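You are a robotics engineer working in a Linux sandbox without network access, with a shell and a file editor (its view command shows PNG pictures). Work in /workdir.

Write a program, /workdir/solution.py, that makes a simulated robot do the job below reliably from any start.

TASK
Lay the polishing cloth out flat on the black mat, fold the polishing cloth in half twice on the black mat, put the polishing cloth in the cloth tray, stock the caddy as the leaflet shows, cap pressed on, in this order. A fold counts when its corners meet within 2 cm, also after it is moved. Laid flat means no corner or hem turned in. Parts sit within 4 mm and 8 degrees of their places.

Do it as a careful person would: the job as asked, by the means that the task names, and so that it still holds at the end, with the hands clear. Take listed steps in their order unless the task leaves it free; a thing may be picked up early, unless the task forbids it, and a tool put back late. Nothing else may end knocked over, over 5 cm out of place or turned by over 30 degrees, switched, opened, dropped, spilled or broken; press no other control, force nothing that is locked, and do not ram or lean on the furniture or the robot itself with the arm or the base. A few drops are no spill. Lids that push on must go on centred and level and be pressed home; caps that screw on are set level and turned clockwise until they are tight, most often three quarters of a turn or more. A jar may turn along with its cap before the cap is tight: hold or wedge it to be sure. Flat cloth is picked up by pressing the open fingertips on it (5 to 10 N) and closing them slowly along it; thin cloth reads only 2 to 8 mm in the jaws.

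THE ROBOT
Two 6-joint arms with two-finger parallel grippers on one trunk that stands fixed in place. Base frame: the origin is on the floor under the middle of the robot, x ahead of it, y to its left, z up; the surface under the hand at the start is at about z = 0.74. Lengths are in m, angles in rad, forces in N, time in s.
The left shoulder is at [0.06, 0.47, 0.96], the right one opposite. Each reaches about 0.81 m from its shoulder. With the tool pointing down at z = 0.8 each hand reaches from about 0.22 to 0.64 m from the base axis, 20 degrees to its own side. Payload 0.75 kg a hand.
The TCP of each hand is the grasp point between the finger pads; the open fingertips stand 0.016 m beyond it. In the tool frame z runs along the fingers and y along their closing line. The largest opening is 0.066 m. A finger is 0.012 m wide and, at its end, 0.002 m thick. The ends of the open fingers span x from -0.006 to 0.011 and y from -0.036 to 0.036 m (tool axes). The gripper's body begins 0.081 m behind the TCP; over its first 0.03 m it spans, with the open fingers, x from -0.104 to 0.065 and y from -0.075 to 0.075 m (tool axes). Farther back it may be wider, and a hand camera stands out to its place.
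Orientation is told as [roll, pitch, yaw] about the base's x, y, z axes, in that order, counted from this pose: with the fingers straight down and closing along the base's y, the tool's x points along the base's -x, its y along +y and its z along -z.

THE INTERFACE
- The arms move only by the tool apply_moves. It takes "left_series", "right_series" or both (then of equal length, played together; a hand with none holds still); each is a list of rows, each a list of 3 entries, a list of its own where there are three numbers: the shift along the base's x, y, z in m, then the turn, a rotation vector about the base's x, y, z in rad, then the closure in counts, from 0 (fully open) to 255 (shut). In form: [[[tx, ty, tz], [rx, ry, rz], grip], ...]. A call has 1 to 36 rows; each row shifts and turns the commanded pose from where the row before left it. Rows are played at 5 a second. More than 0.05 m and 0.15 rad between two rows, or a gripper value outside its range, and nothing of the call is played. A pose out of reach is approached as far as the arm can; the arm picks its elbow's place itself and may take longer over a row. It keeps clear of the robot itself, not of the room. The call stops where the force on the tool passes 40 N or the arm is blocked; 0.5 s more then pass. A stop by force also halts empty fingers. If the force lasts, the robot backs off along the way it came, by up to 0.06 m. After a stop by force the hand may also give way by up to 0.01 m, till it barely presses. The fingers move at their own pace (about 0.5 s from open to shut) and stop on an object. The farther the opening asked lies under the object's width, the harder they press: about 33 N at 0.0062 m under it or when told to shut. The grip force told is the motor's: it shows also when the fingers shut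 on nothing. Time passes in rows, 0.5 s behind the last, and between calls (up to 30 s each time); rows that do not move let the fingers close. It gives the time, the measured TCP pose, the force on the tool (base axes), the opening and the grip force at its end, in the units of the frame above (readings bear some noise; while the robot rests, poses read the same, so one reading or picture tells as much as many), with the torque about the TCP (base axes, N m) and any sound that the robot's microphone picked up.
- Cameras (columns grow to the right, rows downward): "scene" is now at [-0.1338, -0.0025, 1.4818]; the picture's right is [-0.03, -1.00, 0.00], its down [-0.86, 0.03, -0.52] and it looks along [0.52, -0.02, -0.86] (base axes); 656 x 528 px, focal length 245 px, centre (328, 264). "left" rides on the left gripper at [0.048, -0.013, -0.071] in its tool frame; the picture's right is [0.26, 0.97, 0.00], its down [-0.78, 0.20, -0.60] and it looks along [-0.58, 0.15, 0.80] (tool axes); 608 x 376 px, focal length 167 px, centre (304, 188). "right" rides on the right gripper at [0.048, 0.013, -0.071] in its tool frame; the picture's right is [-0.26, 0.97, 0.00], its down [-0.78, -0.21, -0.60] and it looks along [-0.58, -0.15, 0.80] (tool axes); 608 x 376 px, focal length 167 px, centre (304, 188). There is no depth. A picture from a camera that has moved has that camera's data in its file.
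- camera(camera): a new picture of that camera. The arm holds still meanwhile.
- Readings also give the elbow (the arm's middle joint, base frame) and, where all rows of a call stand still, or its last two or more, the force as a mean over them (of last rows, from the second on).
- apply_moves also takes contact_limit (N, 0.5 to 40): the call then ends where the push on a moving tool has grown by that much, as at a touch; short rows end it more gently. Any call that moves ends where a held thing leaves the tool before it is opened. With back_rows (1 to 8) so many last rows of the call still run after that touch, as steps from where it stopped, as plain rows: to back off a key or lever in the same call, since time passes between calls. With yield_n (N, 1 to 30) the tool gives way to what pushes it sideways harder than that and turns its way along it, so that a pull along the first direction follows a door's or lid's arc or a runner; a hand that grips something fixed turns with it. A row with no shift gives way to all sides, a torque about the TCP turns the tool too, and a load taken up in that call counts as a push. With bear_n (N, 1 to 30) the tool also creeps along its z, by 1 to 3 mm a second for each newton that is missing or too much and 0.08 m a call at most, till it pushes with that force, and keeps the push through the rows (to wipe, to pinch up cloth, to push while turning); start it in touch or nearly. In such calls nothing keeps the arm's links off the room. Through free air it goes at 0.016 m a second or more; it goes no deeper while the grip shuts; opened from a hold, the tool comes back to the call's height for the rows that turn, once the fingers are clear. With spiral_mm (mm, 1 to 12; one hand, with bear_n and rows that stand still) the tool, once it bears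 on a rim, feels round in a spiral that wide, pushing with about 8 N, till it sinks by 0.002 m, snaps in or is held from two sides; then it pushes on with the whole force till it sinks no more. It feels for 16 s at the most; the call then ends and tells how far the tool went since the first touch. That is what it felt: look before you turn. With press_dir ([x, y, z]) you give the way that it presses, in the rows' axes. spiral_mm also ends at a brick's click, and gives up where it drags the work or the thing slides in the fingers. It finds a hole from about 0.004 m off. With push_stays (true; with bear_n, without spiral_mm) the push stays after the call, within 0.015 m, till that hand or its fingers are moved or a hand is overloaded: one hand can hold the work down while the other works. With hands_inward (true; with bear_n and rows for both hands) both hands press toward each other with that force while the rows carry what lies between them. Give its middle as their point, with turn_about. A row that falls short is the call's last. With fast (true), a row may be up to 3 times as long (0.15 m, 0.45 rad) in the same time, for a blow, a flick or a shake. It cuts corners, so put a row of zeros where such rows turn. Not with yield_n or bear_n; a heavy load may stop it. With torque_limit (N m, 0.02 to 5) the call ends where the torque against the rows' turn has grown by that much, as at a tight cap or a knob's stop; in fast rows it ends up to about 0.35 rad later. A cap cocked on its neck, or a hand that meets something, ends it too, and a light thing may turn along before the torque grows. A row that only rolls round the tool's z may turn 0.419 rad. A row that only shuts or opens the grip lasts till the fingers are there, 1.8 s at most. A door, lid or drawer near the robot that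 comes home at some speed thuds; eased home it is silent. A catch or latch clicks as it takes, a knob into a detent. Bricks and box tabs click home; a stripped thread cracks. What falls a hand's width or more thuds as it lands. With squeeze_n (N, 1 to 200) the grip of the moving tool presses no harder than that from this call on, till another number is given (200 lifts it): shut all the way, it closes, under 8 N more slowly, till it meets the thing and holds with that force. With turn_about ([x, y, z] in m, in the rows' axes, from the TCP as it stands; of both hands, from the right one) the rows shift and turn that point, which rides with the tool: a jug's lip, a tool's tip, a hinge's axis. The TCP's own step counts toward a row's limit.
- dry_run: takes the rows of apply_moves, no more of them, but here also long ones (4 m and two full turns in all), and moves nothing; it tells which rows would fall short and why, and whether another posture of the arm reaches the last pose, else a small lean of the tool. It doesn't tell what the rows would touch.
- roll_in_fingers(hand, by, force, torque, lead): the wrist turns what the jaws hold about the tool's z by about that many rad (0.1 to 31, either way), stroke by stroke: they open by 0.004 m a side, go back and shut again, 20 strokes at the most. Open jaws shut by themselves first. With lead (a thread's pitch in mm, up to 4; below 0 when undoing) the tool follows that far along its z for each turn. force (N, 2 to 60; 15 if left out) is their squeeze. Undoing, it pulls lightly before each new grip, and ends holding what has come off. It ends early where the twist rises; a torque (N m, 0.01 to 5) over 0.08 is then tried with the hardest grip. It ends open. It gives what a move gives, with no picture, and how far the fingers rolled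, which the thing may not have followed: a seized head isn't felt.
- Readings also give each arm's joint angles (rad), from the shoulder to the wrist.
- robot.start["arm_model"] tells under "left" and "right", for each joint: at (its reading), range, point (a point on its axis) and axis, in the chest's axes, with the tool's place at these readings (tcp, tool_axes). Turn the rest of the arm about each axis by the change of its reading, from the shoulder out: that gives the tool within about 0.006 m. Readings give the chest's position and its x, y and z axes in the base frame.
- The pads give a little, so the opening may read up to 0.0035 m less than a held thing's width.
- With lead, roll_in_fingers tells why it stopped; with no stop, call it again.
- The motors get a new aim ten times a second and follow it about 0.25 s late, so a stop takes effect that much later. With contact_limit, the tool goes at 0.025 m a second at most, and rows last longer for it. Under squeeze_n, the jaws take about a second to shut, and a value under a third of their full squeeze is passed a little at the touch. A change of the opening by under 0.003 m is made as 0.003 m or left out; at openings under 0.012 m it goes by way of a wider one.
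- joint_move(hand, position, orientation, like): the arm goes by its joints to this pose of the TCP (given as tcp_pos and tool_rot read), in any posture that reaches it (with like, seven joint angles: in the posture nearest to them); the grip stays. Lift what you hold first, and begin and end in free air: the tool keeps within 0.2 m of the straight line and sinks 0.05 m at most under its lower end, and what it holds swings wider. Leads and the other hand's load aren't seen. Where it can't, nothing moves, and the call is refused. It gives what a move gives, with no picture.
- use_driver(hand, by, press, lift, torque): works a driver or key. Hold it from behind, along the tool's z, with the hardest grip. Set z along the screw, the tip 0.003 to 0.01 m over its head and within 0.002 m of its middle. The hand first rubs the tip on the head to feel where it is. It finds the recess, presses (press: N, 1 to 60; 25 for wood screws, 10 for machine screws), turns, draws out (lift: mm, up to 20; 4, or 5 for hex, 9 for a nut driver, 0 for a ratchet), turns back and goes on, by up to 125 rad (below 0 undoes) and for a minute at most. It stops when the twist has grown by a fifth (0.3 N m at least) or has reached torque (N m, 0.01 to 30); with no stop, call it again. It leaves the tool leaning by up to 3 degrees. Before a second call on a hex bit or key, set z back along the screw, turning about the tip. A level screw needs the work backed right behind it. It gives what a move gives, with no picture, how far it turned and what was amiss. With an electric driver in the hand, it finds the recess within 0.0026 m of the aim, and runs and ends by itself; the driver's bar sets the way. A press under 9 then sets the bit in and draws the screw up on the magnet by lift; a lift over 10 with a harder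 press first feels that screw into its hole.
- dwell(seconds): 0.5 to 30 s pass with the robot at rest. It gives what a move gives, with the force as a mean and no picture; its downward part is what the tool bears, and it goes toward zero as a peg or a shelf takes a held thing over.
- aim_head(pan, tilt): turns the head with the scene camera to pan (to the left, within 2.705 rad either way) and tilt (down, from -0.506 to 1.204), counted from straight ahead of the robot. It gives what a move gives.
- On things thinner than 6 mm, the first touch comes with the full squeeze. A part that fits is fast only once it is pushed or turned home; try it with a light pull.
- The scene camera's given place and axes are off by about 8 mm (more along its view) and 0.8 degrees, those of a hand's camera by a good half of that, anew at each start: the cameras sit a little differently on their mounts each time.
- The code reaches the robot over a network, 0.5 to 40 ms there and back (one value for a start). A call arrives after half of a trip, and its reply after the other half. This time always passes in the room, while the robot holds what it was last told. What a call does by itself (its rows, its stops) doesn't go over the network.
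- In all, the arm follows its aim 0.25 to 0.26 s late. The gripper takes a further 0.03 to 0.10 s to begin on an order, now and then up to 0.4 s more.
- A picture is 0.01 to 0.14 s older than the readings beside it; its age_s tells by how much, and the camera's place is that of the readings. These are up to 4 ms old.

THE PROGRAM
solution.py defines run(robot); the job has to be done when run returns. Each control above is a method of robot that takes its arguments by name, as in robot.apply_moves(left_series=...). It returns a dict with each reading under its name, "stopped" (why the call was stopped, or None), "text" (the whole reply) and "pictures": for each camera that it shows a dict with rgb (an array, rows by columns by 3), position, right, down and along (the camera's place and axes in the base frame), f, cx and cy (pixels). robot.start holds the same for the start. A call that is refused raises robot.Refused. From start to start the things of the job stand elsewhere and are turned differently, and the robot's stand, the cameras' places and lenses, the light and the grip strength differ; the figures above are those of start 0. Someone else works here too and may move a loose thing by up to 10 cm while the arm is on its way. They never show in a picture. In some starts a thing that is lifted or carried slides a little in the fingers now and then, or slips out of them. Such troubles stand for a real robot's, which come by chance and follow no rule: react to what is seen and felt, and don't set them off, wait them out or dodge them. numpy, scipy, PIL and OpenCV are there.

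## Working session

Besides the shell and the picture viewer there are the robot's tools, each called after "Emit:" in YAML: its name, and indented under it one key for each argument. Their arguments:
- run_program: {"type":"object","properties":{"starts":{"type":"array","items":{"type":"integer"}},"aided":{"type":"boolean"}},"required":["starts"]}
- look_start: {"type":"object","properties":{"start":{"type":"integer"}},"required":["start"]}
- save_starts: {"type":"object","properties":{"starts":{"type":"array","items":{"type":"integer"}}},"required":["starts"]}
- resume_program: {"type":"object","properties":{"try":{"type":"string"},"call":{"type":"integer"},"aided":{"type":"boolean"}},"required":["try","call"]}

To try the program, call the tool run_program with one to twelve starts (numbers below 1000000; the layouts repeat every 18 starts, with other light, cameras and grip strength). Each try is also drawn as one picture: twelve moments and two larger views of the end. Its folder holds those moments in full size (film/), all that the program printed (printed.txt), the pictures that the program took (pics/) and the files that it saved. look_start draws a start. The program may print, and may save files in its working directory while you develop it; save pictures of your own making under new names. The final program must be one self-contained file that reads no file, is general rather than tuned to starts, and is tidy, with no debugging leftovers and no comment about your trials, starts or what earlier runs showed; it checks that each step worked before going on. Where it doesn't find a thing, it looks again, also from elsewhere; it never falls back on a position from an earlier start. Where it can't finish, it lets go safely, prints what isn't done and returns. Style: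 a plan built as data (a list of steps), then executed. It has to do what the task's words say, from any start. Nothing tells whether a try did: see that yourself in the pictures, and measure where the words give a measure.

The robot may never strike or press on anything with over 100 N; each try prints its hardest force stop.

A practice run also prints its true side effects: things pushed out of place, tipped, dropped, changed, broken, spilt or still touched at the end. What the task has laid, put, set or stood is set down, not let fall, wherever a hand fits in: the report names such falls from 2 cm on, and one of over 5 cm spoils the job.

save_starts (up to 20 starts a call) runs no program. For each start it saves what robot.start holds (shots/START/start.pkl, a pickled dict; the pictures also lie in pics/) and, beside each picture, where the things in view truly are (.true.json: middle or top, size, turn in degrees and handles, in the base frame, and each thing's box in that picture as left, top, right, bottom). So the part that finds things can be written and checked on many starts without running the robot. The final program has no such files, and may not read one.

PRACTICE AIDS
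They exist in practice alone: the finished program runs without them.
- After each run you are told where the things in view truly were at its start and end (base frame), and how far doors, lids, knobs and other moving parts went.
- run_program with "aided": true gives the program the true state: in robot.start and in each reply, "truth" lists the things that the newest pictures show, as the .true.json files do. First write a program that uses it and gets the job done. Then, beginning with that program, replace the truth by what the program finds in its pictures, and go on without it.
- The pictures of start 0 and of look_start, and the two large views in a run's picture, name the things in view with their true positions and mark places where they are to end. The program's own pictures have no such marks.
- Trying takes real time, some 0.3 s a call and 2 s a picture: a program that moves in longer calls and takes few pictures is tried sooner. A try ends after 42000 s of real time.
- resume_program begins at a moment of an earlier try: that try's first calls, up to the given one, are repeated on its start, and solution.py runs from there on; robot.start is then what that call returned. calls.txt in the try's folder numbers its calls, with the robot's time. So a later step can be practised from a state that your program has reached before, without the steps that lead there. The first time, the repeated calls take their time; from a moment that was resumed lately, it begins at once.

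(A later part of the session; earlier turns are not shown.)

```bash
cd /workdir; wc -l dev/src/*; cat dev/src/00_base.py dev/src/10_arm.py
```

```text
   80 dev/src/00_base.py
  325 dev/src/10_arm.py
  191 dev/src/20_calib.py
   69 dev/src/25_survey.py
  145 dev/src/30_see.py
  245 dev/src/40_cloth.py
  165 dev/src/45_fold.py
 1220 total
"""Fold the polishing cloth, put it in its tray and stock the cleaning caddy."""
import itertools
from dataclasses import dataclass

import cv2
import numpy as np
from scipy import ndimage
from scipy.optimize import least_squares
from scipy.spatial.transform import Rotation

TABLE = 0.74
MAT_TOP = TABLE + 0.002
MAT_SIDE = 0.42
UP = np.array([0.0, 0.0, 1.0])
HANDS = ("left", "right")


class Failed(Exception):
    """A step that did not work."""


# ---------------------------------------------------------------- geometry

def rot_z(a):
    c, s = np.cos(a), np.sin(a)
    return np.array([[c, -s, 0.0], [s, c, 0.0], [0.0, 0.0, 1.0]])


def rot_y(a):
    c, s = np.cos(a), np.sin(a)
    return np.array([[c, 0.0, s], [0.0, 1.0, 0.0], [-s, 0.0, c]])


def turn(vector):
    return cv2.Rodrigues(np.asarray(vector, float))[0]


def turn_vector(matrix):
    return Rotation.from_matrix(matrix).as_rotvec()


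def unit(v):
    v = np.asarray(v, float)
    return v / max(np.linalg.norm(v), 1e-12)


def wrap(a):
    return (a + np.pi) % (2 * np.pi) - np.pi


def bearing(v):
    return np.arctan2(v[1], v[0])


def heading(a):
    return np.array([np.cos(a), np.sin(a), 0.0])


def quarters(yaw):
    """The four ways of a square turned by `yaw`: back, right, ahead, left."""
    return np.array([heading(yaw + k * np.pi / 2) for k in (2, 3, 0, 1)])


def at_height(p, z):
    return np.array([p[0], p[1], z])


def apart(a, b):
    """Level distance of two places."""
    return float(np.hypot(a[0] - b[0], a[1] - b[1]))


FINGERS_DOWN = np.diag([-1.0, 1.0, -1.0])


def tool_axes(yaw, lean=0.0):
    """Fingers closing level, across the way `yaw`, and leaning that way by `lean`."""
    return rot_z(yaw) @ rot_y(-lean) @ FINGERS_DOWN


# ---------------------------------------------------------------- arms

UPPER_ARM = np.array([0.05955, 0.0, 0.3])
FOREARM = 0.3
HAND_LENGTH = 0.1997
JOINT_LOW = np.array([-3.0, -1.75, 0.36, -3.0, -1.75, -2.98])
JOINT_HIGH = np.array([3.0, 1.19, 3.04, 3.0, 2.12, 2.98])
JOINT_PLAY = np.array([2.0, 8.5, 6.0, 1.0, 2.0, 3.5]) * 1e-3
JOINT_STIFFNESS = np.array([90.0, 205.0, 265.0, 45.0, 105.0, 20.0])
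ARM_ERROR_SPREAD = np.r_[[0.008] * 3, [0.006] * 2, 0.015, 0.008, 0.008, [0.04] * 3,
                         [0.006] * 3, [0.006] * 3]
NO_ERROR = np.zeros(len(ARM_ERROR_SPREAD))
OPENING = 0.066
FINGERTIP = np.array([0.0035, 0.0, 0.016])
# The hand as balls in the tool's frame: x, y, z, radius. A finger's y counts from its pad.
FINGER_BALLS = np.array([[0.003, 0.001, 0.011, 0.005], [0.003, 0.004, -0.002, 0.007],
                         [0.002, 0.008, -0.020, 0.011], [0.0, 0.013, -0.042, 0.018],
                         [0.0, 0.016, -0.066, 0.022]])
HAND_BALLS = np.array([[0.0, 0.048, -0.100, 0.030], [0.0, -0.048, -0.100, 0.030],
                       [0.0, 0.0, -0.105, 0.038], [0.052, 0.0, -0.078, 0.022],
                       [-0.050, 0.0, -0.135, 0.030], [-0.095, 0.012, -0.125, 0.032],
                       [-0.095, -0.012, -0.125, 0.032], [0.0, 0.0, -0.150, 0.040]])


def read_axes(angles):
    return Rotation.from_euler("xyz", angles).as_matrix() @ FINGERS_DOWN


def picture_axes(picture):
    u, _, v = np.linalg.svd(np.stack([picture["right"], picture["down"], picture["along"]], 1))
    return u @ v


class Arm:
    """Kinematics of one arm. `error` holds the shoulder's shift and tilt, the joints'
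    offsets and the shift and turn of the camera's mount."""

    def __init__(self, name, start):
        self.name = name
        self.side = 1 if name == "left" else -1
        self.shoulder = np.add(start["chest position"], start["arm_model"][name]["point"][1])
        self.error = NO_ERROR
        self.lead = np.zeros(6)
        self.push = np.zeros(6)
        self.grip = 0
        self.read(start)
        picture = start["pictures"][name]
        place, axes = self.forward(self.joints, NO_ERROR)
        self.mount = axes.T @ (picture["position"] - place), axes.T @ picture_axes(picture)

    def read(self, reply):
        q, s = reply[self.name + "_joint angles"], -self.side
        self.joints = self.refine(np.array([s * q[0], q[1], q[3], s * q[4], q[5], s * q[6]]),
                                  reply[self.name + "_tcp_pos"],
                                  read_axes(reply[self.name + "_tool_rot"]))
        self.width = reply[self.name + "_width"]
        self.force = np.array(reply[self.name + "_contact_force"])

    def refine(self, joints, place, axes):
        """Coarse joint readings, sharpened by the pose read with them."""
        def miss(q):
            p, r = self.forward(q, NO_ERROR)
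            return np.r_[p - place, 0.2 * turn_vector(r @ axes.T)]
        now = miss(joints)
        slope = np.stack([(miss(joints + d) - now) / 1e-5 for d in 1e-5 * np.eye(6)], 1)
        return joints - np.linalg.solve(slope.T @ slope + 1e-3 * np.eye(6), slope.T @ now)

    def chain(self, joints, error=None):
        """Elbow, wrist and the tool's axes."""
        e = self.error if error is None else error
        q = joints + e[5:11]
        waist = turn([e[3], e[4], 0.0]) @ rot_z(q[0])
        elbow = self.shoulder + e[:3] + waist @ rot_y(q[1]) @ UPPER_ARM
        forearm = waist @ rot_y(q[1] + q[2])
        axes = forearm @ rot_z(q[3]) @ rot_y(q[4]) @ rot_z(q[5])
        return elbow, elbow + FOREARM * forearm[:, 2], axes

    def forward(self, joints, error=None):
        _, wrist, axes = self.chain(joints, error)
        return wrist + HAND_LENGTH * axes[:, 2], axes

    def camera_pose(self, joints, error=None):
        e = self.error if error is None else error
        place, axes = self.forward(joints, e)
        return place + axes @ (self.mount[0] + e[11:14]), axes @ turn(e[14:17]) @ self.mount[1]

    def inverse(self, place, axes, near=None):
        """Joint readings for a true pose, the wrist unrolled or else nearest to `near`."""
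        e = self.error
        base = turn([e[3], e[4], 0.0])
        wrist = base.T @ (place - HAND_LENGTH * axes[:, 2] - self.shoulder - e[:3])
        upper, span = np.linalg.norm(UPPER_ARM), np.linalg.norm(wrist)
        cosine = (span ** 2 - upper ** 2 - FOREARM ** 2) / (2 * upper * FOREARM)
        if abs(cosine) >= 1:
            return None
        bend, crook = np.arccos(cosine), np.arctan2(UPPER_ARM[0], UPPER_ARM[2])
        waist = bearing(wrist)
        lift = (np.arctan2(np.hypot(wrist[0], wrist[1]), wrist[2]) - crook
                - np.arctan2(FOREARM * np.sin(bend), upper + FOREARM * cosine))
        m = (base @ rot_z(waist) @ rot_y(lift + bend + crook)).T @ axes
        roll, pitch = np.arctan2(m[1, 2], m[0, 2]), np.arccos(np.clip(m[2, 2], -1, 1))
        options = []
        for r, p in ((roll, pitch), (wrap(roll + np.pi), -pitch)):
            rest = (rot_z(r) @ rot_y(p)).T @ m
            options.append(np.array([waist, lift, bend + crook, r, p, bearing(rest[:, 0])]) - e[5:11])
        best = min(options, key=lambda q: abs(q[3] - (0.0 if near is None else near[3])))
        return best if (best > JOINT_LOW).all() and (best < JOINT_HIGH).all() else None

    @property
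    def pose(self):
        return self.forward(self.joints)

    @property
    def place(self):
        return self.pose[0]

    @property
    def tip(self):
        place, axes = self.pose
        return place + axes @ FINGERTIP

    def give(self, force, offset):
        """How far the soft joints give when the tool's point `offset` pushes with `force`."""
        poses = [self.forward(self.joints + d) for d in np.r_[np.zeros((1, 6)), 1e-5 * np.eye(6)]]
        points = np.array([place + axes @ offset for place, axes in poses])
        return (points[1:] - points[0]) @ force / 1e-5 / JOINT_STIFFNESS

    def balls(self, joints, width):
        """Middles and radii of balls that fill the fingers, the hand and the forearm."""
        elbow, wrist, axes = self.chain(joints)
        finger = FINGER_BALLS + [0.0, width / 2, 0.0, 0.0]
        hand = np.r_[finger, finger * [1, -1, 1, 1], HAND_BALLS]
        middles = wrist + (hand[:, :3] + [0.0, 0.0, HAND_LENGTH]) @ axes.T
        return np.r_[middles, np.linspace(wrist, elbow, 6)], np.r_[hand[:, 3], [0.05] * 6]

    def outward(self, place):
        return bearing(np.asarray(place)[:2] - self.shoulder[:2])

    def strain(self, pose):
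        """Grows as a pose nears full stretch, a straight wrist or a joint's end."""
        q = self.inverse(*pose)
        if q is None or q[2] < 0.42:
            return np.inf
        return (4 * max(0.0, 0.75 - q[2]) + 4 * max(0.0, 0.4 - q[4]) + 0.2 * abs(q[3])
                + max(0.0, abs(q[5]) - 2.2))

    def within_reach(self, point, axes, offset=FINGERTIP):
        """The pose with the tool's point `offset` at `point`, leaning outward if it has to."""
        hinge = np.cross(heading(self.outward(point)), UP)
        for elbow, lean in itertools.product((0.55, 0.4), np.arange(0.0, 1.0, 0.03)):
            leaning = turn(lean * hinge) @ axes
            joints = self.inverse(point - leaning @ offset, leaning)
            if joints is not None and joints[2] > elbow:
                return point - leaning @ offset, leaning
        raise Failed(f"a place is out of the {self.name} arm's reach")


def gap_between(a, b):
    """The least gap of two sets of balls."""
    return float((np.linalg.norm(a[0][:, None] - b[0], axis=2) - a[1][:, None] - b[1]).min())


def closure(width):
    return int(round(np.clip(255 * (1 - width / OPENING), 0, 255)))


def blend(a, b, share):
    return a[0] + share * (b[0] - a[0]), turn(share * turn_vector(b[1] @ a[1].T)) @ a[1]


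def steps_between(a, b, pace):
    """Rows needed from one pose to the next at `pace` metres a row."""
    spin = np.linalg.norm(turn_vector(b[1] @ a[1].T))
    return max(np.linalg.norm(b[0] - a[0]) / pace, spin / min(0.11, 6 * pace))


class Rig:
    """The robot, moved in true poses."""

    def __init__(self, robot):
        self.robot = robot
        self.arms = {name: Arm(name, robot.start) for name in HANDS}
        self.left, self.right = self.arms["left"], self.arms["right"]
        self.scene_error = np.zeros(6)

    def call(self, control, **arguments):
        try:
            reply = getattr(self.robot, control)(**arguments)
        except self.robot.Refused as refusal:
            raise Failed(f"the robot refused a move ({refusal})") from None
        for arm in self.arms.values():
            arm.read(reply)
            if reply["stopped"]:
                arm.push, arm.lead = np.zeros(6), np.zeros(6)
        return reply

    def rows(self, arm, path):
        """Rows along a joint path, led by the joints' friction."""
        rows, before = [], arm.joints
        aim = arm.forward(before + arm.lead, NO_ERROR)
        for joints in path:
            arm.lead = np.clip(arm.lead + 8 * (joints - before), -JOINT_PLAY, JOINT_PLAY)
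            place, axes = arm.forward(joints + arm.lead, NO_ERROR)
            shift, spin = place - aim[0], turn_vector(axes @ aim[1].T)
            share = min(1.0, 0.0495 / (np.linalg.norm(shift) + 1e-9),
                        0.148 / (np.linalg.norm(spin) + 1e-9))
            rows.append([(share * shift).tolist(), (share * spin).tolist(), arm.grip])
            aim, before = (aim[0] + share * shift, turn(share * spin) @ aim[1]), joints
        return rows

    def play(self, paths, **options):
        """Runs joint paths of equal length; tells why they were stopped, if they were."""
        series = {arm.name + "_series": self.rows(arm, path) for arm, path in paths.items()}
        for first in range(0, len(next(iter(series.values()))), 36):
            part = {name: rows[first:first + 36] for name, rows in series.items()}
            stopped = self.call("apply_moves", **part, **options)["stopped"]
            if stopped:
                return stopped
        return None

    def follow(self, routes, pace=0.025, **options):
        """Straight lines through each arm's poses, the arms keeping in step."""
        poses = {arm: [arm.pose] + list(route) for arm, route in routes.items()}
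        paths = {arm: [arm.joints] for arm in routes}
        for leg in range(len(next(iter(routes.values())))):
            count = max(steps_between(p[leg], p[leg + 1], pace) for p in poses.values())
            count = max(1, int(np.ceil(count - 0.05)))
            for (arm, p), k in itertools.product(poses.items(), range(1, count + 1)):
                joints = arm.inverse(*blend(p[leg], p[leg + 1], k / count), near=paths[arm][-1])
                if joints is None and k == count:
                    raise Failed(f"a place is out of the {arm.name} arm's reach")
                paths[arm].append(paths[arm][-1] if joints is None else joints)
        return self.play({arm: path[1:] for arm, path in paths.items()}, **options)

    def settle(self, goals, within=0.001, tries=4):
        """Corrects what the soft joints have left undone."""
        for _ in range(tries):
            off = {arm: [goal] for arm, goal in goals.items()
                   if steps_between(arm.pose, goal, within) > 1}
            if not off or self.follow(off):
                break

    def swing(self, goals, pace=0.04):
        """Goes by the joints, through free air."""
        ends = {arm: arm.inverse(*goal) for arm, goal in goals.items()}
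        if any(end is None for end in ends.values()):
            raise Failed("a place is out of reach")
        plain = {arm: end for arm, end in ends.items() if min(arm.joints[4], end[4]) > 0.12}
        count = 1
        for arm, end in plain.items():
            poses = [arm.forward(q) for q in np.linspace(arm.joints, end, 9)]
            longest = max(steps_between(a, b, pace) for a, b in zip(poses, poses[1:]))
            count = max(count, int(np.ceil(8 * longest)))
        if plain and self.play({arm: np.linspace(arm.joints, end, count + 1)[1:] for arm, end in plain.items()}):
            raise Failed("a hand was stopped on its way")
        for arm, end in ends.items():
            if arm not in plain or np.abs(arm.joints - end).max() > 0.3:
                self.take_posture(arm, end)

    def take_posture(self, arm, joints):
        place, axes = arm.forward(joints, NO_ERROR)
        q, s, before = joints.tolist(), -arm.side, arm.joints
        self.call("joint_move", hand=arm.name, position=place.tolist(),
                  orientation=Rotation.from_matrix(axes @ FINGERS_DOWN).as_euler("xyz").tolist(),
                  like=[s * q[0], q[1], 0.0, q[2], s * q[3], q[4], s * q[5]])
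        arm.lead = JOINT_PLAY * np.sign(joints - before)
        if np.linalg.norm(arm.place - arm.forward(joints)[0]) > 0.04:
            raise Failed(f"the {arm.name} arm did not arrive")

    def stand(self, closures, **options):
        """Rows that only work the fingers."""
        series = {}
        for arm, values in closures.items():
            series[arm.name + "_series"] = [[[0, 0, 0], [0, 0, 0], int(v)] for v in values]
            arm.grip = int(values[-1])
        return self.call("apply_moves", **series, **options)

    def bear(self, forces, offset=FINGERTIP):
        """Aims the joints so far beyond where they are that the tools push straight, without drift."""
        series = {}
        for arm, force in forces.items():
            push = arm.give(force, offset)
            old, new = (arm.forward(arm.joints + q, NO_ERROR) for q in (arm.push, push))
            count = int(np.ceil(steps_between(old, new, 0.006))) + 1
            row = [((new[0] - old[0]) / count).tolist(), (turn_vector(new[1] @ old[1].T) / count).tolist(), arm.grip]
            series[arm], arm.push = [row] * count, push
        length = max(map(len, series.values())) + 2
        return self.call("apply_moves", **{
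            arm.name + "_series": rows + [[[0, 0, 0], [0, 0, 0], arm.grip]] * (length - len(rows))
            for arm, rows in series.items()})["stopped"]

    def press(self, arms, force, offset=FINGERTIP):
        """Comes down from just above a surface till each tool bears on it with about `force`."""
        asked = dict.fromkeys(arms, 0.0)
        missing = dict.fromkeys(arms, force + 2.0)
        for _ in range(6):
            asked = {arm: asked[arm] + missing[arm] for arm in missing}
            if self.bear({arm: -value * UP for arm, value in asked.items()}, offset):
                raise Failed("a hand struck something")
            missing = {arm: force - arm.force[2] for arm in asked if abs(force - arm.force[2]) > 0.2 * force}
            if not missing:
                break

    def ease(self, arms):
        self.bear({arm: np.zeros(3) for arm in arms})

    def nudge(self, shifts, closures=None, rows=2):
        """Shifts the commanded poses, whatever the hands touch, while the fingers go to `closures`."""
        series = {}
        for arm, shift in shifts.items():
            last = arm.grip if closures is None else closures
            grips, arm.grip = np.linspace(arm.grip, last, rows + 1)[1:], last
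            series[arm.name + "_series"] = [[(shift / rows).tolist(), [0, 0, 0], int(g)] for g in grips]
        return self.call("apply_moves", **series)["stopped"]

    def open_to(self, arms, width):
        self.stand({arm: [closure(width)] * 2 for arm in arms})

    def look(self, arm=None):
        """A picture from a hand's camera, or else from the head's."""
        name = arm.name if arm else "scene"
        picture = self.robot.camera(camera=name)["pictures"][name]
        return View(self, arm, picture)
```

```bash
cd /workdir; cat dev/src/20_calib.py dev/src/25_survey.py dev/src/30_see.py
```

```text
# ---------------------------------------------------------------- cameras

class View:
    """A picture with the true place of its camera."""

    def __init__(self, rig, arm, picture):
        self.rig, self.arm = rig, arm
        self.rgb = np.asarray(picture["rgb"])
        self.f, self.centre = picture["f"], np.array([picture["cx"], picture["cy"]]) - 0.5
        self.given = np.asarray(picture["position"], float), picture_axes(picture)
        if arm:
            axes = self.given[1] @ arm.mount[1].T
            self.joints = arm.refine(arm.joints, self.given[0] - axes @ arm.mount[0], axes)
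            self.width = arm.width
        self.place, self.axes = self.pose()

    def pose(self, error=None):
        if self.arm:
            return self.arm.camera_pose(self.joints, error)
        e = self.rig.scene_error if error is None else error
        return self.given[0] + e[:3], turn(e[3:]) @ self.given[1]

    def pixels(self, points):
        c = (np.asarray(points) - self.place) @ self.axes
        return self.centre + self.f * c[..., :2] / np.maximum(c[..., 2:], 1e-3)

    def rays(self, pixels):
        c = (np.asarray(pixels, float) - self.centre) / self.f
        return np.concatenate([c, np.ones_like(c[..., :1])], -1) @ self.axes.T

    def on_level(self, pixels, z):
        d = self.rays(pixels)
        return self.place + d * (z - self.place[2]) / np.minimum(d[..., 2:], -1e-3)

    def shows(self, pixels, margin=2):
        size = np.array(self.rgb.shape[1::-1])
        return ((pixels >= margin) & (pixels < size - 1 - margin)).all(-1)


def sample(image, pixels):
    return ndimage.map_coordinates(image, [pixels[..., 1], pixels[..., 0]], order=1, mode="nearest")


def edge_points(channel, strength, blur=1.0):
    """Places of steepest rise, finer than a pixel, with the way of the rise."""
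    smooth = cv2.GaussianBlur(channel.astype(np.float32), (0, 0), blur)
    slope = np.dstack([cv2.Sobel(smooth, cv2.CV_32F, 1, 0), cv2.Sobel(smooth, cv2.CV_32F, 0, 1)]) / 8
    size = np.linalg.norm(slope, axis=2)
    v, u = np.nonzero(size[4:-4, 4:-4] > strength)
    v, u = v + 4, u + 4
    points, normals, peak = np.c_[u, v].astype(float), slope[v, u] / size[v, u, None], size[v, u]
    before, after = sample(size, points - normals), sample(size, points + normals)
    points += normals * (0.5 * (before - after) / np.minimum(before - 2 * peak + after, -1e-6))[:, None]
    keep = (peak > before) & (peak >= after)
    return points[keep], normals[keep]


def colours_at(rgb, pixels):
    smooth = cv2.GaussianBlur(rgb.astype(np.float32), (0, 0), 0.8)
    return np.stack([sample(smooth[..., k], pixels) for k in range(3)], -1)


def is_green(c):
    return (c[..., 1] > 1.22 * c[..., 0]) & (c[..., 1] > 1.15 * c[..., 2])


def table_outline(view, hidden=None):
    """Where the green top ends: pixels, the way into the green, and whether it meets the mat."""
    rgb = view.rgb.astype(np.float32)
    points, normals = edge_points(rgb[..., 1] - rgb[..., 0], 3.0)
    inner, outer = colours_at(rgb, points + 3 * normals), colours_at(rgb, points - 3 * normals)
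    keep = is_green(inner) & (outer[:, 1] < 1.15 * outer[:, 0])
    if hidden is not None:
        keep &= sample(hidden.astype(np.float32), points) < 0.5
    dark = (outer.max(1) < 0.95 * inner[:, 1]) & (outer[:, 2] > 0.72 * outer[:, 0])
    return points[keep], normals[keep], dark[keep]


class Room:
    """The mat and the table's edges: x, y, yaw of the mat; near, far, right, left, yaw of the top."""

    def __init__(self, numbers):
        self.numbers = np.array(numbers, float)
        x, y, self.mat_yaw, self.near, self.far, self.right, self.left, yaw = self.numbers
        self.mat = np.array([x, y, MAT_TOP])
        square = np.array([[-1, -1, 0], [1, -1, 0], [1, 1, 0], [-1, 1, 0]]) * MAT_SIDE / 2
        self.mat_corners = self.mat + square @ rot_z(self.mat_yaw).T
        self.top_corners = np.array([[self.near, self.right, TABLE], [self.near, self.left, TABLE],
                                     [self.far, self.left, TABLE], [self.far, self.right, TABLE]]) @ rot_z(yaw).T

    def edges(self):
        rings = self.mat_corners, self.top_corners
        return np.concatenate(rings), np.concatenate([np.roll(r, -1, 0) for r in rings])

    def mat_margin(self, points):
        """How far inside the mat's edge the points lie."""
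        local = (np.asarray(points)[..., :2] - self.mat[:2]) @ rot_z(self.mat_yaw)[:2, :2]
        return MAT_SIDE / 2 - np.abs(local).max(-1)


def edge_planes(room, pose):
    """The room's edges as the camera sees them: both ends, and the plane through them."""
    a, b = ((ends - pose[0]) @ pose[1] for ends in room.edges())
    planes = np.cross(a, b)
    return a, b, planes / np.hypot(planes[:, 0], planes[:, 1])[:, None]


def match_edges(view, outline, room, pose, gate):
    """Pairs outline points with the room's edges: their rays, the edges' numbers, their weights."""
    points, normals, dark = outline
    rays = np.c_[points - view.centre, np.full(len(points), view.f)]
    a, b, planes = edge_planes(room, pose)
    fits = ((rays @ np.cross(planes, a).T > 0) & (rays @ np.cross(b, planes).T > 0)
            & (normals @ planes[:, :2].T > 0.95))
    fits[:, :4] &= dark[:, None]
    miss = np.where(fits, np.abs(rays @ planes.T), np.inf)
    keep = miss.min(1) < gate
    edge, miss = miss.argmin(1)[keep], miss.min(1)[keep]
    crowd = np.maximum(np.bincount(edge, minlength=8)[edge] / 40, 1)
    return rays[keep], edge, 1 / np.sqrt(crowd * (1 + (3 * miss / gate) ** 2))


def rough_room(view):
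    """First idea of the mat and the table from the head's picture."""
    points, normals, dark = table_outline(view)
    places = view.on_level(points, TABLE)
    ways = view.on_level(points + normals, TABLE) - places
    ways /= np.linalg.norm(ways, axis=1, keepdims=True)

    def line(axis, sign, chosen):
        values = places[chosen & (sign * ways[:, axis] > 0.8) & (np.abs(places).max(1) < 1.5), axis]
        if len(values) < 20:
            raise Failed("the table's edges are not in view")
        return values[np.argmax([(np.abs(values - v) < 0.012).sum() for v in values])]

    every = np.ones(len(points), bool)
    near, right, left = line(0, 1, places[:, 0] < 0.4), line(1, 1, ~dark), line(1, -1, places[:, 1] > 0.3)
    far = line(0, -1, every & (places[:, 0] > 0.8))
    rim = dark & (places[:, 0] > near + 0.012) & (places[:, 1] > right + 0.03) & (places[:, 1] < left - 0.03)
    best = None
    for yaw in np.radians(np.arange(-44, 46, 2)):
        local, local_ways = places[rim] @ rot_z(yaw), ways[rim] @ rot_z(yaw)
        middle, votes = np.zeros(3), 0
        for axis in (0, 1):
            along = np.abs(local_ways[:, axis]) > 0.9
            guesses = local[along, axis] - np.sign(local_ways[along, axis]) * MAT_SIDE / 2
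            if len(guesses):
                support = (np.abs(guesses[:, None] - guesses) < 0.005).sum(1)
                middle[axis], votes = guesses[support.argmax()], votes + support.max()
        if best is None or votes > best[0]:
            best = votes, rot_z(yaw) @ middle, yaw
    if best[0] < 80:
        raise Failed("the mat is not in view")
    return Room([best[1][0], best[1][1], best[2], near, far, right, left, 0.0])


def adjust(rig, room, views, outlines, gates):
    """Fits the cameras' and arms' errors and the room to the edges in all the pictures."""
    spans = {None: slice(8, 14), rig.left: slice(14, 31), rig.right: slice(31, 48)}
    state = np.r_[room.numbers, rig.scene_error, rig.left.error, rig.right.error]
    prior = np.r_[room.numbers, np.zeros(40)]
    spread = np.r_[[0.05] * 8, [0.008] * 3, [0.014] * 3, ARM_ERROR_SPREAD, ARM_ERROR_SPREAD]
    for gate in gates:
        normal, pull = np.diag(spread ** -2.0), (prior - state) / spread ** 2
        found = {}
        for view, outline in zip(views, outlines):
            span = spans[view.arm]
            rays, edge, weight = match_edges(view, outline, Room(state[:8]), view.pose(state[span]), gate)
            weight = weight * min(1.0, 4 / gate)

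            def miss(s):
                return weight * np.einsum("ij,ij->i", rays, edge_planes(Room(s[:8]), view.pose(s[span]))[2][edge])

            now, free = miss(state), np.r_[0:8, span]
            slope = np.stack([(miss(state + d) - now) / 1e-6 for d in 1e-6 * np.eye(48)[free]], 1)
            normal[np.ix_(free, free)] += slope.T @ slope
            pull[free] -= slope.T @ now
            found.setdefault(view.arm, []).append(len(edge) / max(len(outline[0]), 1))
        state = state + np.linalg.solve(normal, pull)
    rig.scene_error, rig.left.error, rig.right.error = (state[span] for span in spans.values())
    for view in views:
        view.place, view.axes = view.pose()
    return Room(state[:8]), {arm: float(np.mean(shares)) for arm, shares in found.items()}


def finger_shadow(views):
    """Pixels that are dark in all of a hand's pictures."""
    brightest = np.max([cv2.blur(view.rgb[..., 1], (3, 3)) for view in views], 0)
    return cv2.dilate((brightest < 0.45 * np.percentile(brightest, 75)).astype(np.uint8), np.ones((7, 7))) > 0


# ---------------------------------------------------------------- the job's state

# For the left hand, mirrored for the right: x, y, z, yaw from outward, lean, spin.
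SURVEY_POSES = (
    (0.36, 0.16, 0.98, -0.1, -0.25, 0.0),
    (0.33, 0.15, 0.93, -0.2, 0.35, 1.0),
    (0.44, 0.13, 0.93, 0.5, 0.10, 2.1),
    (0.53, 0.17, 0.95, -0.7, 0.30, 0.6),
    (0.55, 0.30, 0.94, 0.1, 0.00, -0.9),
    (0.47, 0.20, 0.92, -0.1, 0.45, -2.1),
    (0.38, 0.33, 0.95, -0.8, 0.20, -0.3),
    (0.30, 0.22, 0.96, 0.6, 0.15, -0.7),
)


class Job:
    """The rig and what is known of the room and the things."""

    def __init__(self, robot):
        self.rig = Rig(robot)
        self.room = None

    def rest_pose(self, arm):
        return np.array([0.2, arm.side * 0.44, 1.03]), tool_axes(-arm.side * 0.2)

    def park(self, *arms):
        """Lifts the hands and takes them out of the head's view of the table."""
        arms = arms or self.rig.arms.values()
        away = [arm for arm in arms if np.linalg.norm(arm.place - self.rest_pose(arm)[0]) > 0.04]
        low = {arm: [arm.within_reach(at_height(arm.tip, 0.9), arm.pose[1])]
               for arm in away if arm.tip[2] < 0.88}
        if low:
            self.rig.follow(low, 0.035)
        if away:
            self.rig.swing({arm: self.rest_pose(arm) for arm in away})

    def overview(self):
        self.park()
        return self.rig.look()


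def survey(job):
    """Calibrates cameras and arms on the edges of the mat and the table."""
    rig = job.rig
    rig.call("aim_head", pan=0.0, tilt=0.95)
    scene = job.overview()
    room = rough_room(scene)
    room, _ = adjust(rig, room, [scene], [table_outline(scene)], (10, 6, 4))
    taken = {arm: [] for arm in rig.arms.values()}
    for x, y, z, yaw, lean, spin in SURVEY_POSES:
        goals = {}
        for arm in taken:
            place = np.array([x, arm.side * y, z])
            axes = tool_axes(arm.outward(place) + arm.side * yaw, lean) @ rot_z(arm.side * spin)
            goals[arm] = place, axes
        rig.swing(goals)
        rig.call("dwell", seconds=0.5)
        for arm, views in taken.items():
            views.append(rig.look(arm))
    views, outlines = [scene], [table_outline(scene)]
    for own in taken.values():
        hidden = finger_shadow(own)
        views += own
        outlines += [table_outline(view, hidden) for view in own]
    job.room, shares = adjust(rig, room, views, outlines, (30, 25, 20, 14, 10, 6, 4, 3, 2, 2, 1.5))
    if min(shares.values()) < 0.25:
        raise Failed("the pictures of the mat and the table do not agree")


# ---------------------------------------------------------------- seeing the things

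TRAY_SIDE = 0.22
TRAY_FLOOR = TABLE + 0.004
TRAY_RIM = TABLE + 0.024


class Plan:
    """A picture redrawn as seen from above, on one level."""

    def __init__(self, view, z, low, high, step=0.001):
        self.low, self.step, self.z = np.asarray(low, float)[:2], step, z
        xs, ys = (np.arange(low[k], high[k], step) for k in (0, 1))
        self.places = np.dstack(np.meshgrid(xs, ys, [z], indexing="ij"))
        pixels = view.pixels(self.places).astype(np.float32)
        self.seen = view.shows(pixels) & ((self.places - view.place) @ view.axes[:, 2] > 0.01)
        self.rgb = cv2.remap(view.rgb, pixels, None, cv2.INTER_CUBIC).astype(np.float32)
        self.rgb[~self.seen] = 0

    def outline(self, mask):
        contours, _ = cv2.findContours(mask.astype(np.uint8), cv2.RETR_EXTERNAL, cv2.CHAIN_APPROX_NONE)
        contour = max(contours, key=cv2.contourArea)[:, 0, ::-1]
        return np.c_[self.low + self.step * contour, np.full(len(contour), self.z)]

    def at(self, image, points):
        cells = (np.asarray(points)[..., :2] - self.low) / self.step
        return ndimage.map_coordinates(image.astype(np.float32), np.moveaxis(cells, -1, 0), order=1)


def table_plan(view, room, z, step=0.001):
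    return Plan(view, z, (room.near - 0.01, room.right), (room.far - 0.12, room.left + 0.08), step)


def blobs(mask, least):
    """The mask's connected parts of at least `least` pixels, largest first."""
    count, labels, stats, _ = cv2.connectedComponentsWithStats(mask.astype(np.uint8))
    order = sorted(range(1, count), key=lambda k: -stats[k, 4])
    return [labels == k for k in order if stats[k, 4] >= least]


def is_yellow(c):
    r, g, b = c[..., 0], c[..., 1], c[..., 2]
    return (g > 0.64 * r) & (g < 1.08 * r) & (b < 0.47 * g) & (r > 40)


def is_white(c):
    return (c[..., 2] > 0.55 * c[..., 0]) & (c[..., 1] < 1.08 * c[..., 0]) & (c[..., 1] > 0.78 * c[..., 0]) & (c[..., 1] > 95)


def box_around(points):
    """The least rectangle round level points: middle, yaw of its first side, and sides."""
    (x, y), sides, angle = cv2.minAreaRect((points[:, :2] * 1000).astype(np.float32))
    return np.array([x / 1000, y / 1000, points[0, 2]]), np.radians(angle), np.array(sides) / 1000


@dataclass
class Tip:
    """A corner of the cloth's outline, the ways of its two edges, and how unlike a hem's corner it is."""
    place: np.ndarray
    ways: list
    doubt: float
    blunt: float


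class Cloth:
    """The cloth's outline from above. Its corners run near left, near right, far right, far left."""

    def __init__(self, view, room, z=MAT_TOP + 0.001):
        self.plan = plan = table_plan(view, room, z)
        parts = blobs(is_yellow(plan.rgb), 4000)
        if not parts:
            raise Failed("the cloth is not in view")
        tint = np.minimum(plan.rgb[..., 0], plan.rgb[..., 1]) - plan.rgb[..., 2]
        rim = cv2.dilate(parts[0].astype(np.uint8), np.ones((5, 5))) > 0
        core = cv2.erode(parts[0].astype(np.uint8), np.ones((7, 7))) > 0
        self.mask = ndimage.binary_fill_holes(blobs(core | rim & (tint > 0.48 * np.median(tint[parts[0]])), 1)[0])
        self.outline = plan.outline(self.mask)
        self.area = self.mask.sum() * plan.step ** 2
        self.middle = plan.places[self.mask].mean(0)
        self.centre, yaw, sides = box_around(self.outline)
        quarter = int(np.round(yaw / (np.pi / 2)))
        self.yaw, self.sides = yaw - quarter * np.pi / 2, np.roll(sides, quarter)
        self.ahead, self.leftward = heading(self.yaw), heading(self.yaw + np.pi / 2)
        self.depth = ndimage.distance_transform_edt(self.mask) * plan.step
        if self.area < min(OPEN_AREA, 0.85 * sides.prod()):
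            self.yaw = room.mat_yaw
        diagonals = quarters(self.yaw) + np.roll(quarters(self.yaw), 1, 0)
        self.corners = np.array([self.outline[np.argmax(self.outline @ d)] + 0.001 * d for d in diagonals])

    @property
    def is_flat(self):
        """All four corners are out, and no hem is turned in."""
        edges = np.roll(self.corners, -1, 0) - self.corners
        lengths = np.linalg.norm(edges, axis=1)
        inside = np.abs(np.cross(self.outline[:, None] - self.corners, edges)[..., 2] / lengths).min(1)
        square = [tip.place for tip in self.tips() if tip.doubt < 1.6]
        return (lengths.min() > 0.285 and self.area > 0.086 and inside.max() < 0.016
                and all(any(apart(corner, place) < 0.01 for place in square) for corner in self.corners))

    def tips(self):
        """Points of the outline that look like a corner of the hem."""
        smooth = ndimage.gaussian_filter1d(self.outline, 1.5, axis=0, mode="wrap")
        run = np.r_[0.0, np.cumsum(np.linalg.norm(np.diff(smooth, axis=0), axis=1))]
        ring = np.stack([np.interp(np.arange(0.0, run[-1], 0.001), run, c) for c in smooth.T], 1)
        back, on = np.roll(ring, 24, 0) - ring, np.roll(ring, -24, 0) - ring
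        sense = np.sign(np.cross(ring, np.roll(ring, -1, 0))[:, 2].sum())
        angles = np.arctan2(sense * np.cross(on, back)[:, 2], (on * back).sum(1)) % (2 * np.pi)
        tips = []
        for k in np.nonzero((angles == ndimage.minimum_filter1d(angles, 41, mode="wrap")) & (angles < 2.25))[0]:
            legs = [ring[(k + side * np.arange(7, 38)) % len(ring)] for side in (-1, 1)]
            ways = [unit(leg[-8:].mean(0) - leg[:8].mean(0)) for leg in legs]
            bent = sum(np.std(np.cross(leg, way)[:, 2]) for leg, way in zip(legs, ways))
            doubt = abs(np.arccos(np.clip(ways[0] @ ways[1], -1, 1)) - np.pi / 2) / 0.35 + bent / 0.002
            steps = np.linalg.lstsq(np.c_[ways[0], -ways[1]], legs[1].mean(0) - legs[0].mean(0), rcond=None)[0]
            blunt = np.linalg.norm(ring - legs[0].mean(0) - steps[0] * ways[0], axis=1).min()
            tips.append(Tip(ring[k] - 0.002 * unit(ways[0] + ways[1]), ways, doubt, blunt))
        return tips

    def free_mat(self, room, beyond=0.0):
        """For each place of the plan, how far it is from the mat's edge and from other things."""
        plan = self.plan
        inside = room.mat_margin(plan.places) > 0
        bare = inside & ~ndimage.binary_dilation(self.mask, iterations=5)
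        bright = plan.rgb.max(-1)
        things = ndimage.binary_opening(bare & (bright > 1.9 * np.percentile(bright[bare], 30)), iterations=3)
        things |= ndimage.binary_opening(~inside & ~self.mask & is_white(plan.rgb), iterations=3)
        return ndimage.distance_transform_edt((room.mat_margin(plan.places) > -beyond) & ~things) * plan.step

    def rim(self, start, way):
        """Where a line from a point in the cloth leaves it."""
        line = start + np.arange(0.0, 0.45, 0.001)[:, None] * way
        return line[np.nonzero(self.plan.at(self.mask, line) > 0.5)[0].max(initial=0)]




def find_tray(view, room):
    """The tray's middle on its floor, and its yaw."""
    plan = Plan(view, TRAY_RIM, (room.near - 0.01, room.right + 0.01), (0.7, room.mat[1]), 0.002)
    white = ndimage.binary_fill_holes(ndimage.binary_closing(is_white(plan.rgb), iterations=2))
    for part in blobs(cv2.morphologyEx(white.astype(np.uint8), cv2.MORPH_OPEN, np.ones((21, 21))), 8000):
        middle, yaw, sides = box_around(plan.outline(part))
        if np.abs(sides - TRAY_SIDE).max() < 0.03:
            return at_height(middle, TRAY_FLOOR), (yaw + np.pi / 4) % (np.pi / 2) - np.pi / 4
    raise Failed("the tray is not in view")
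```

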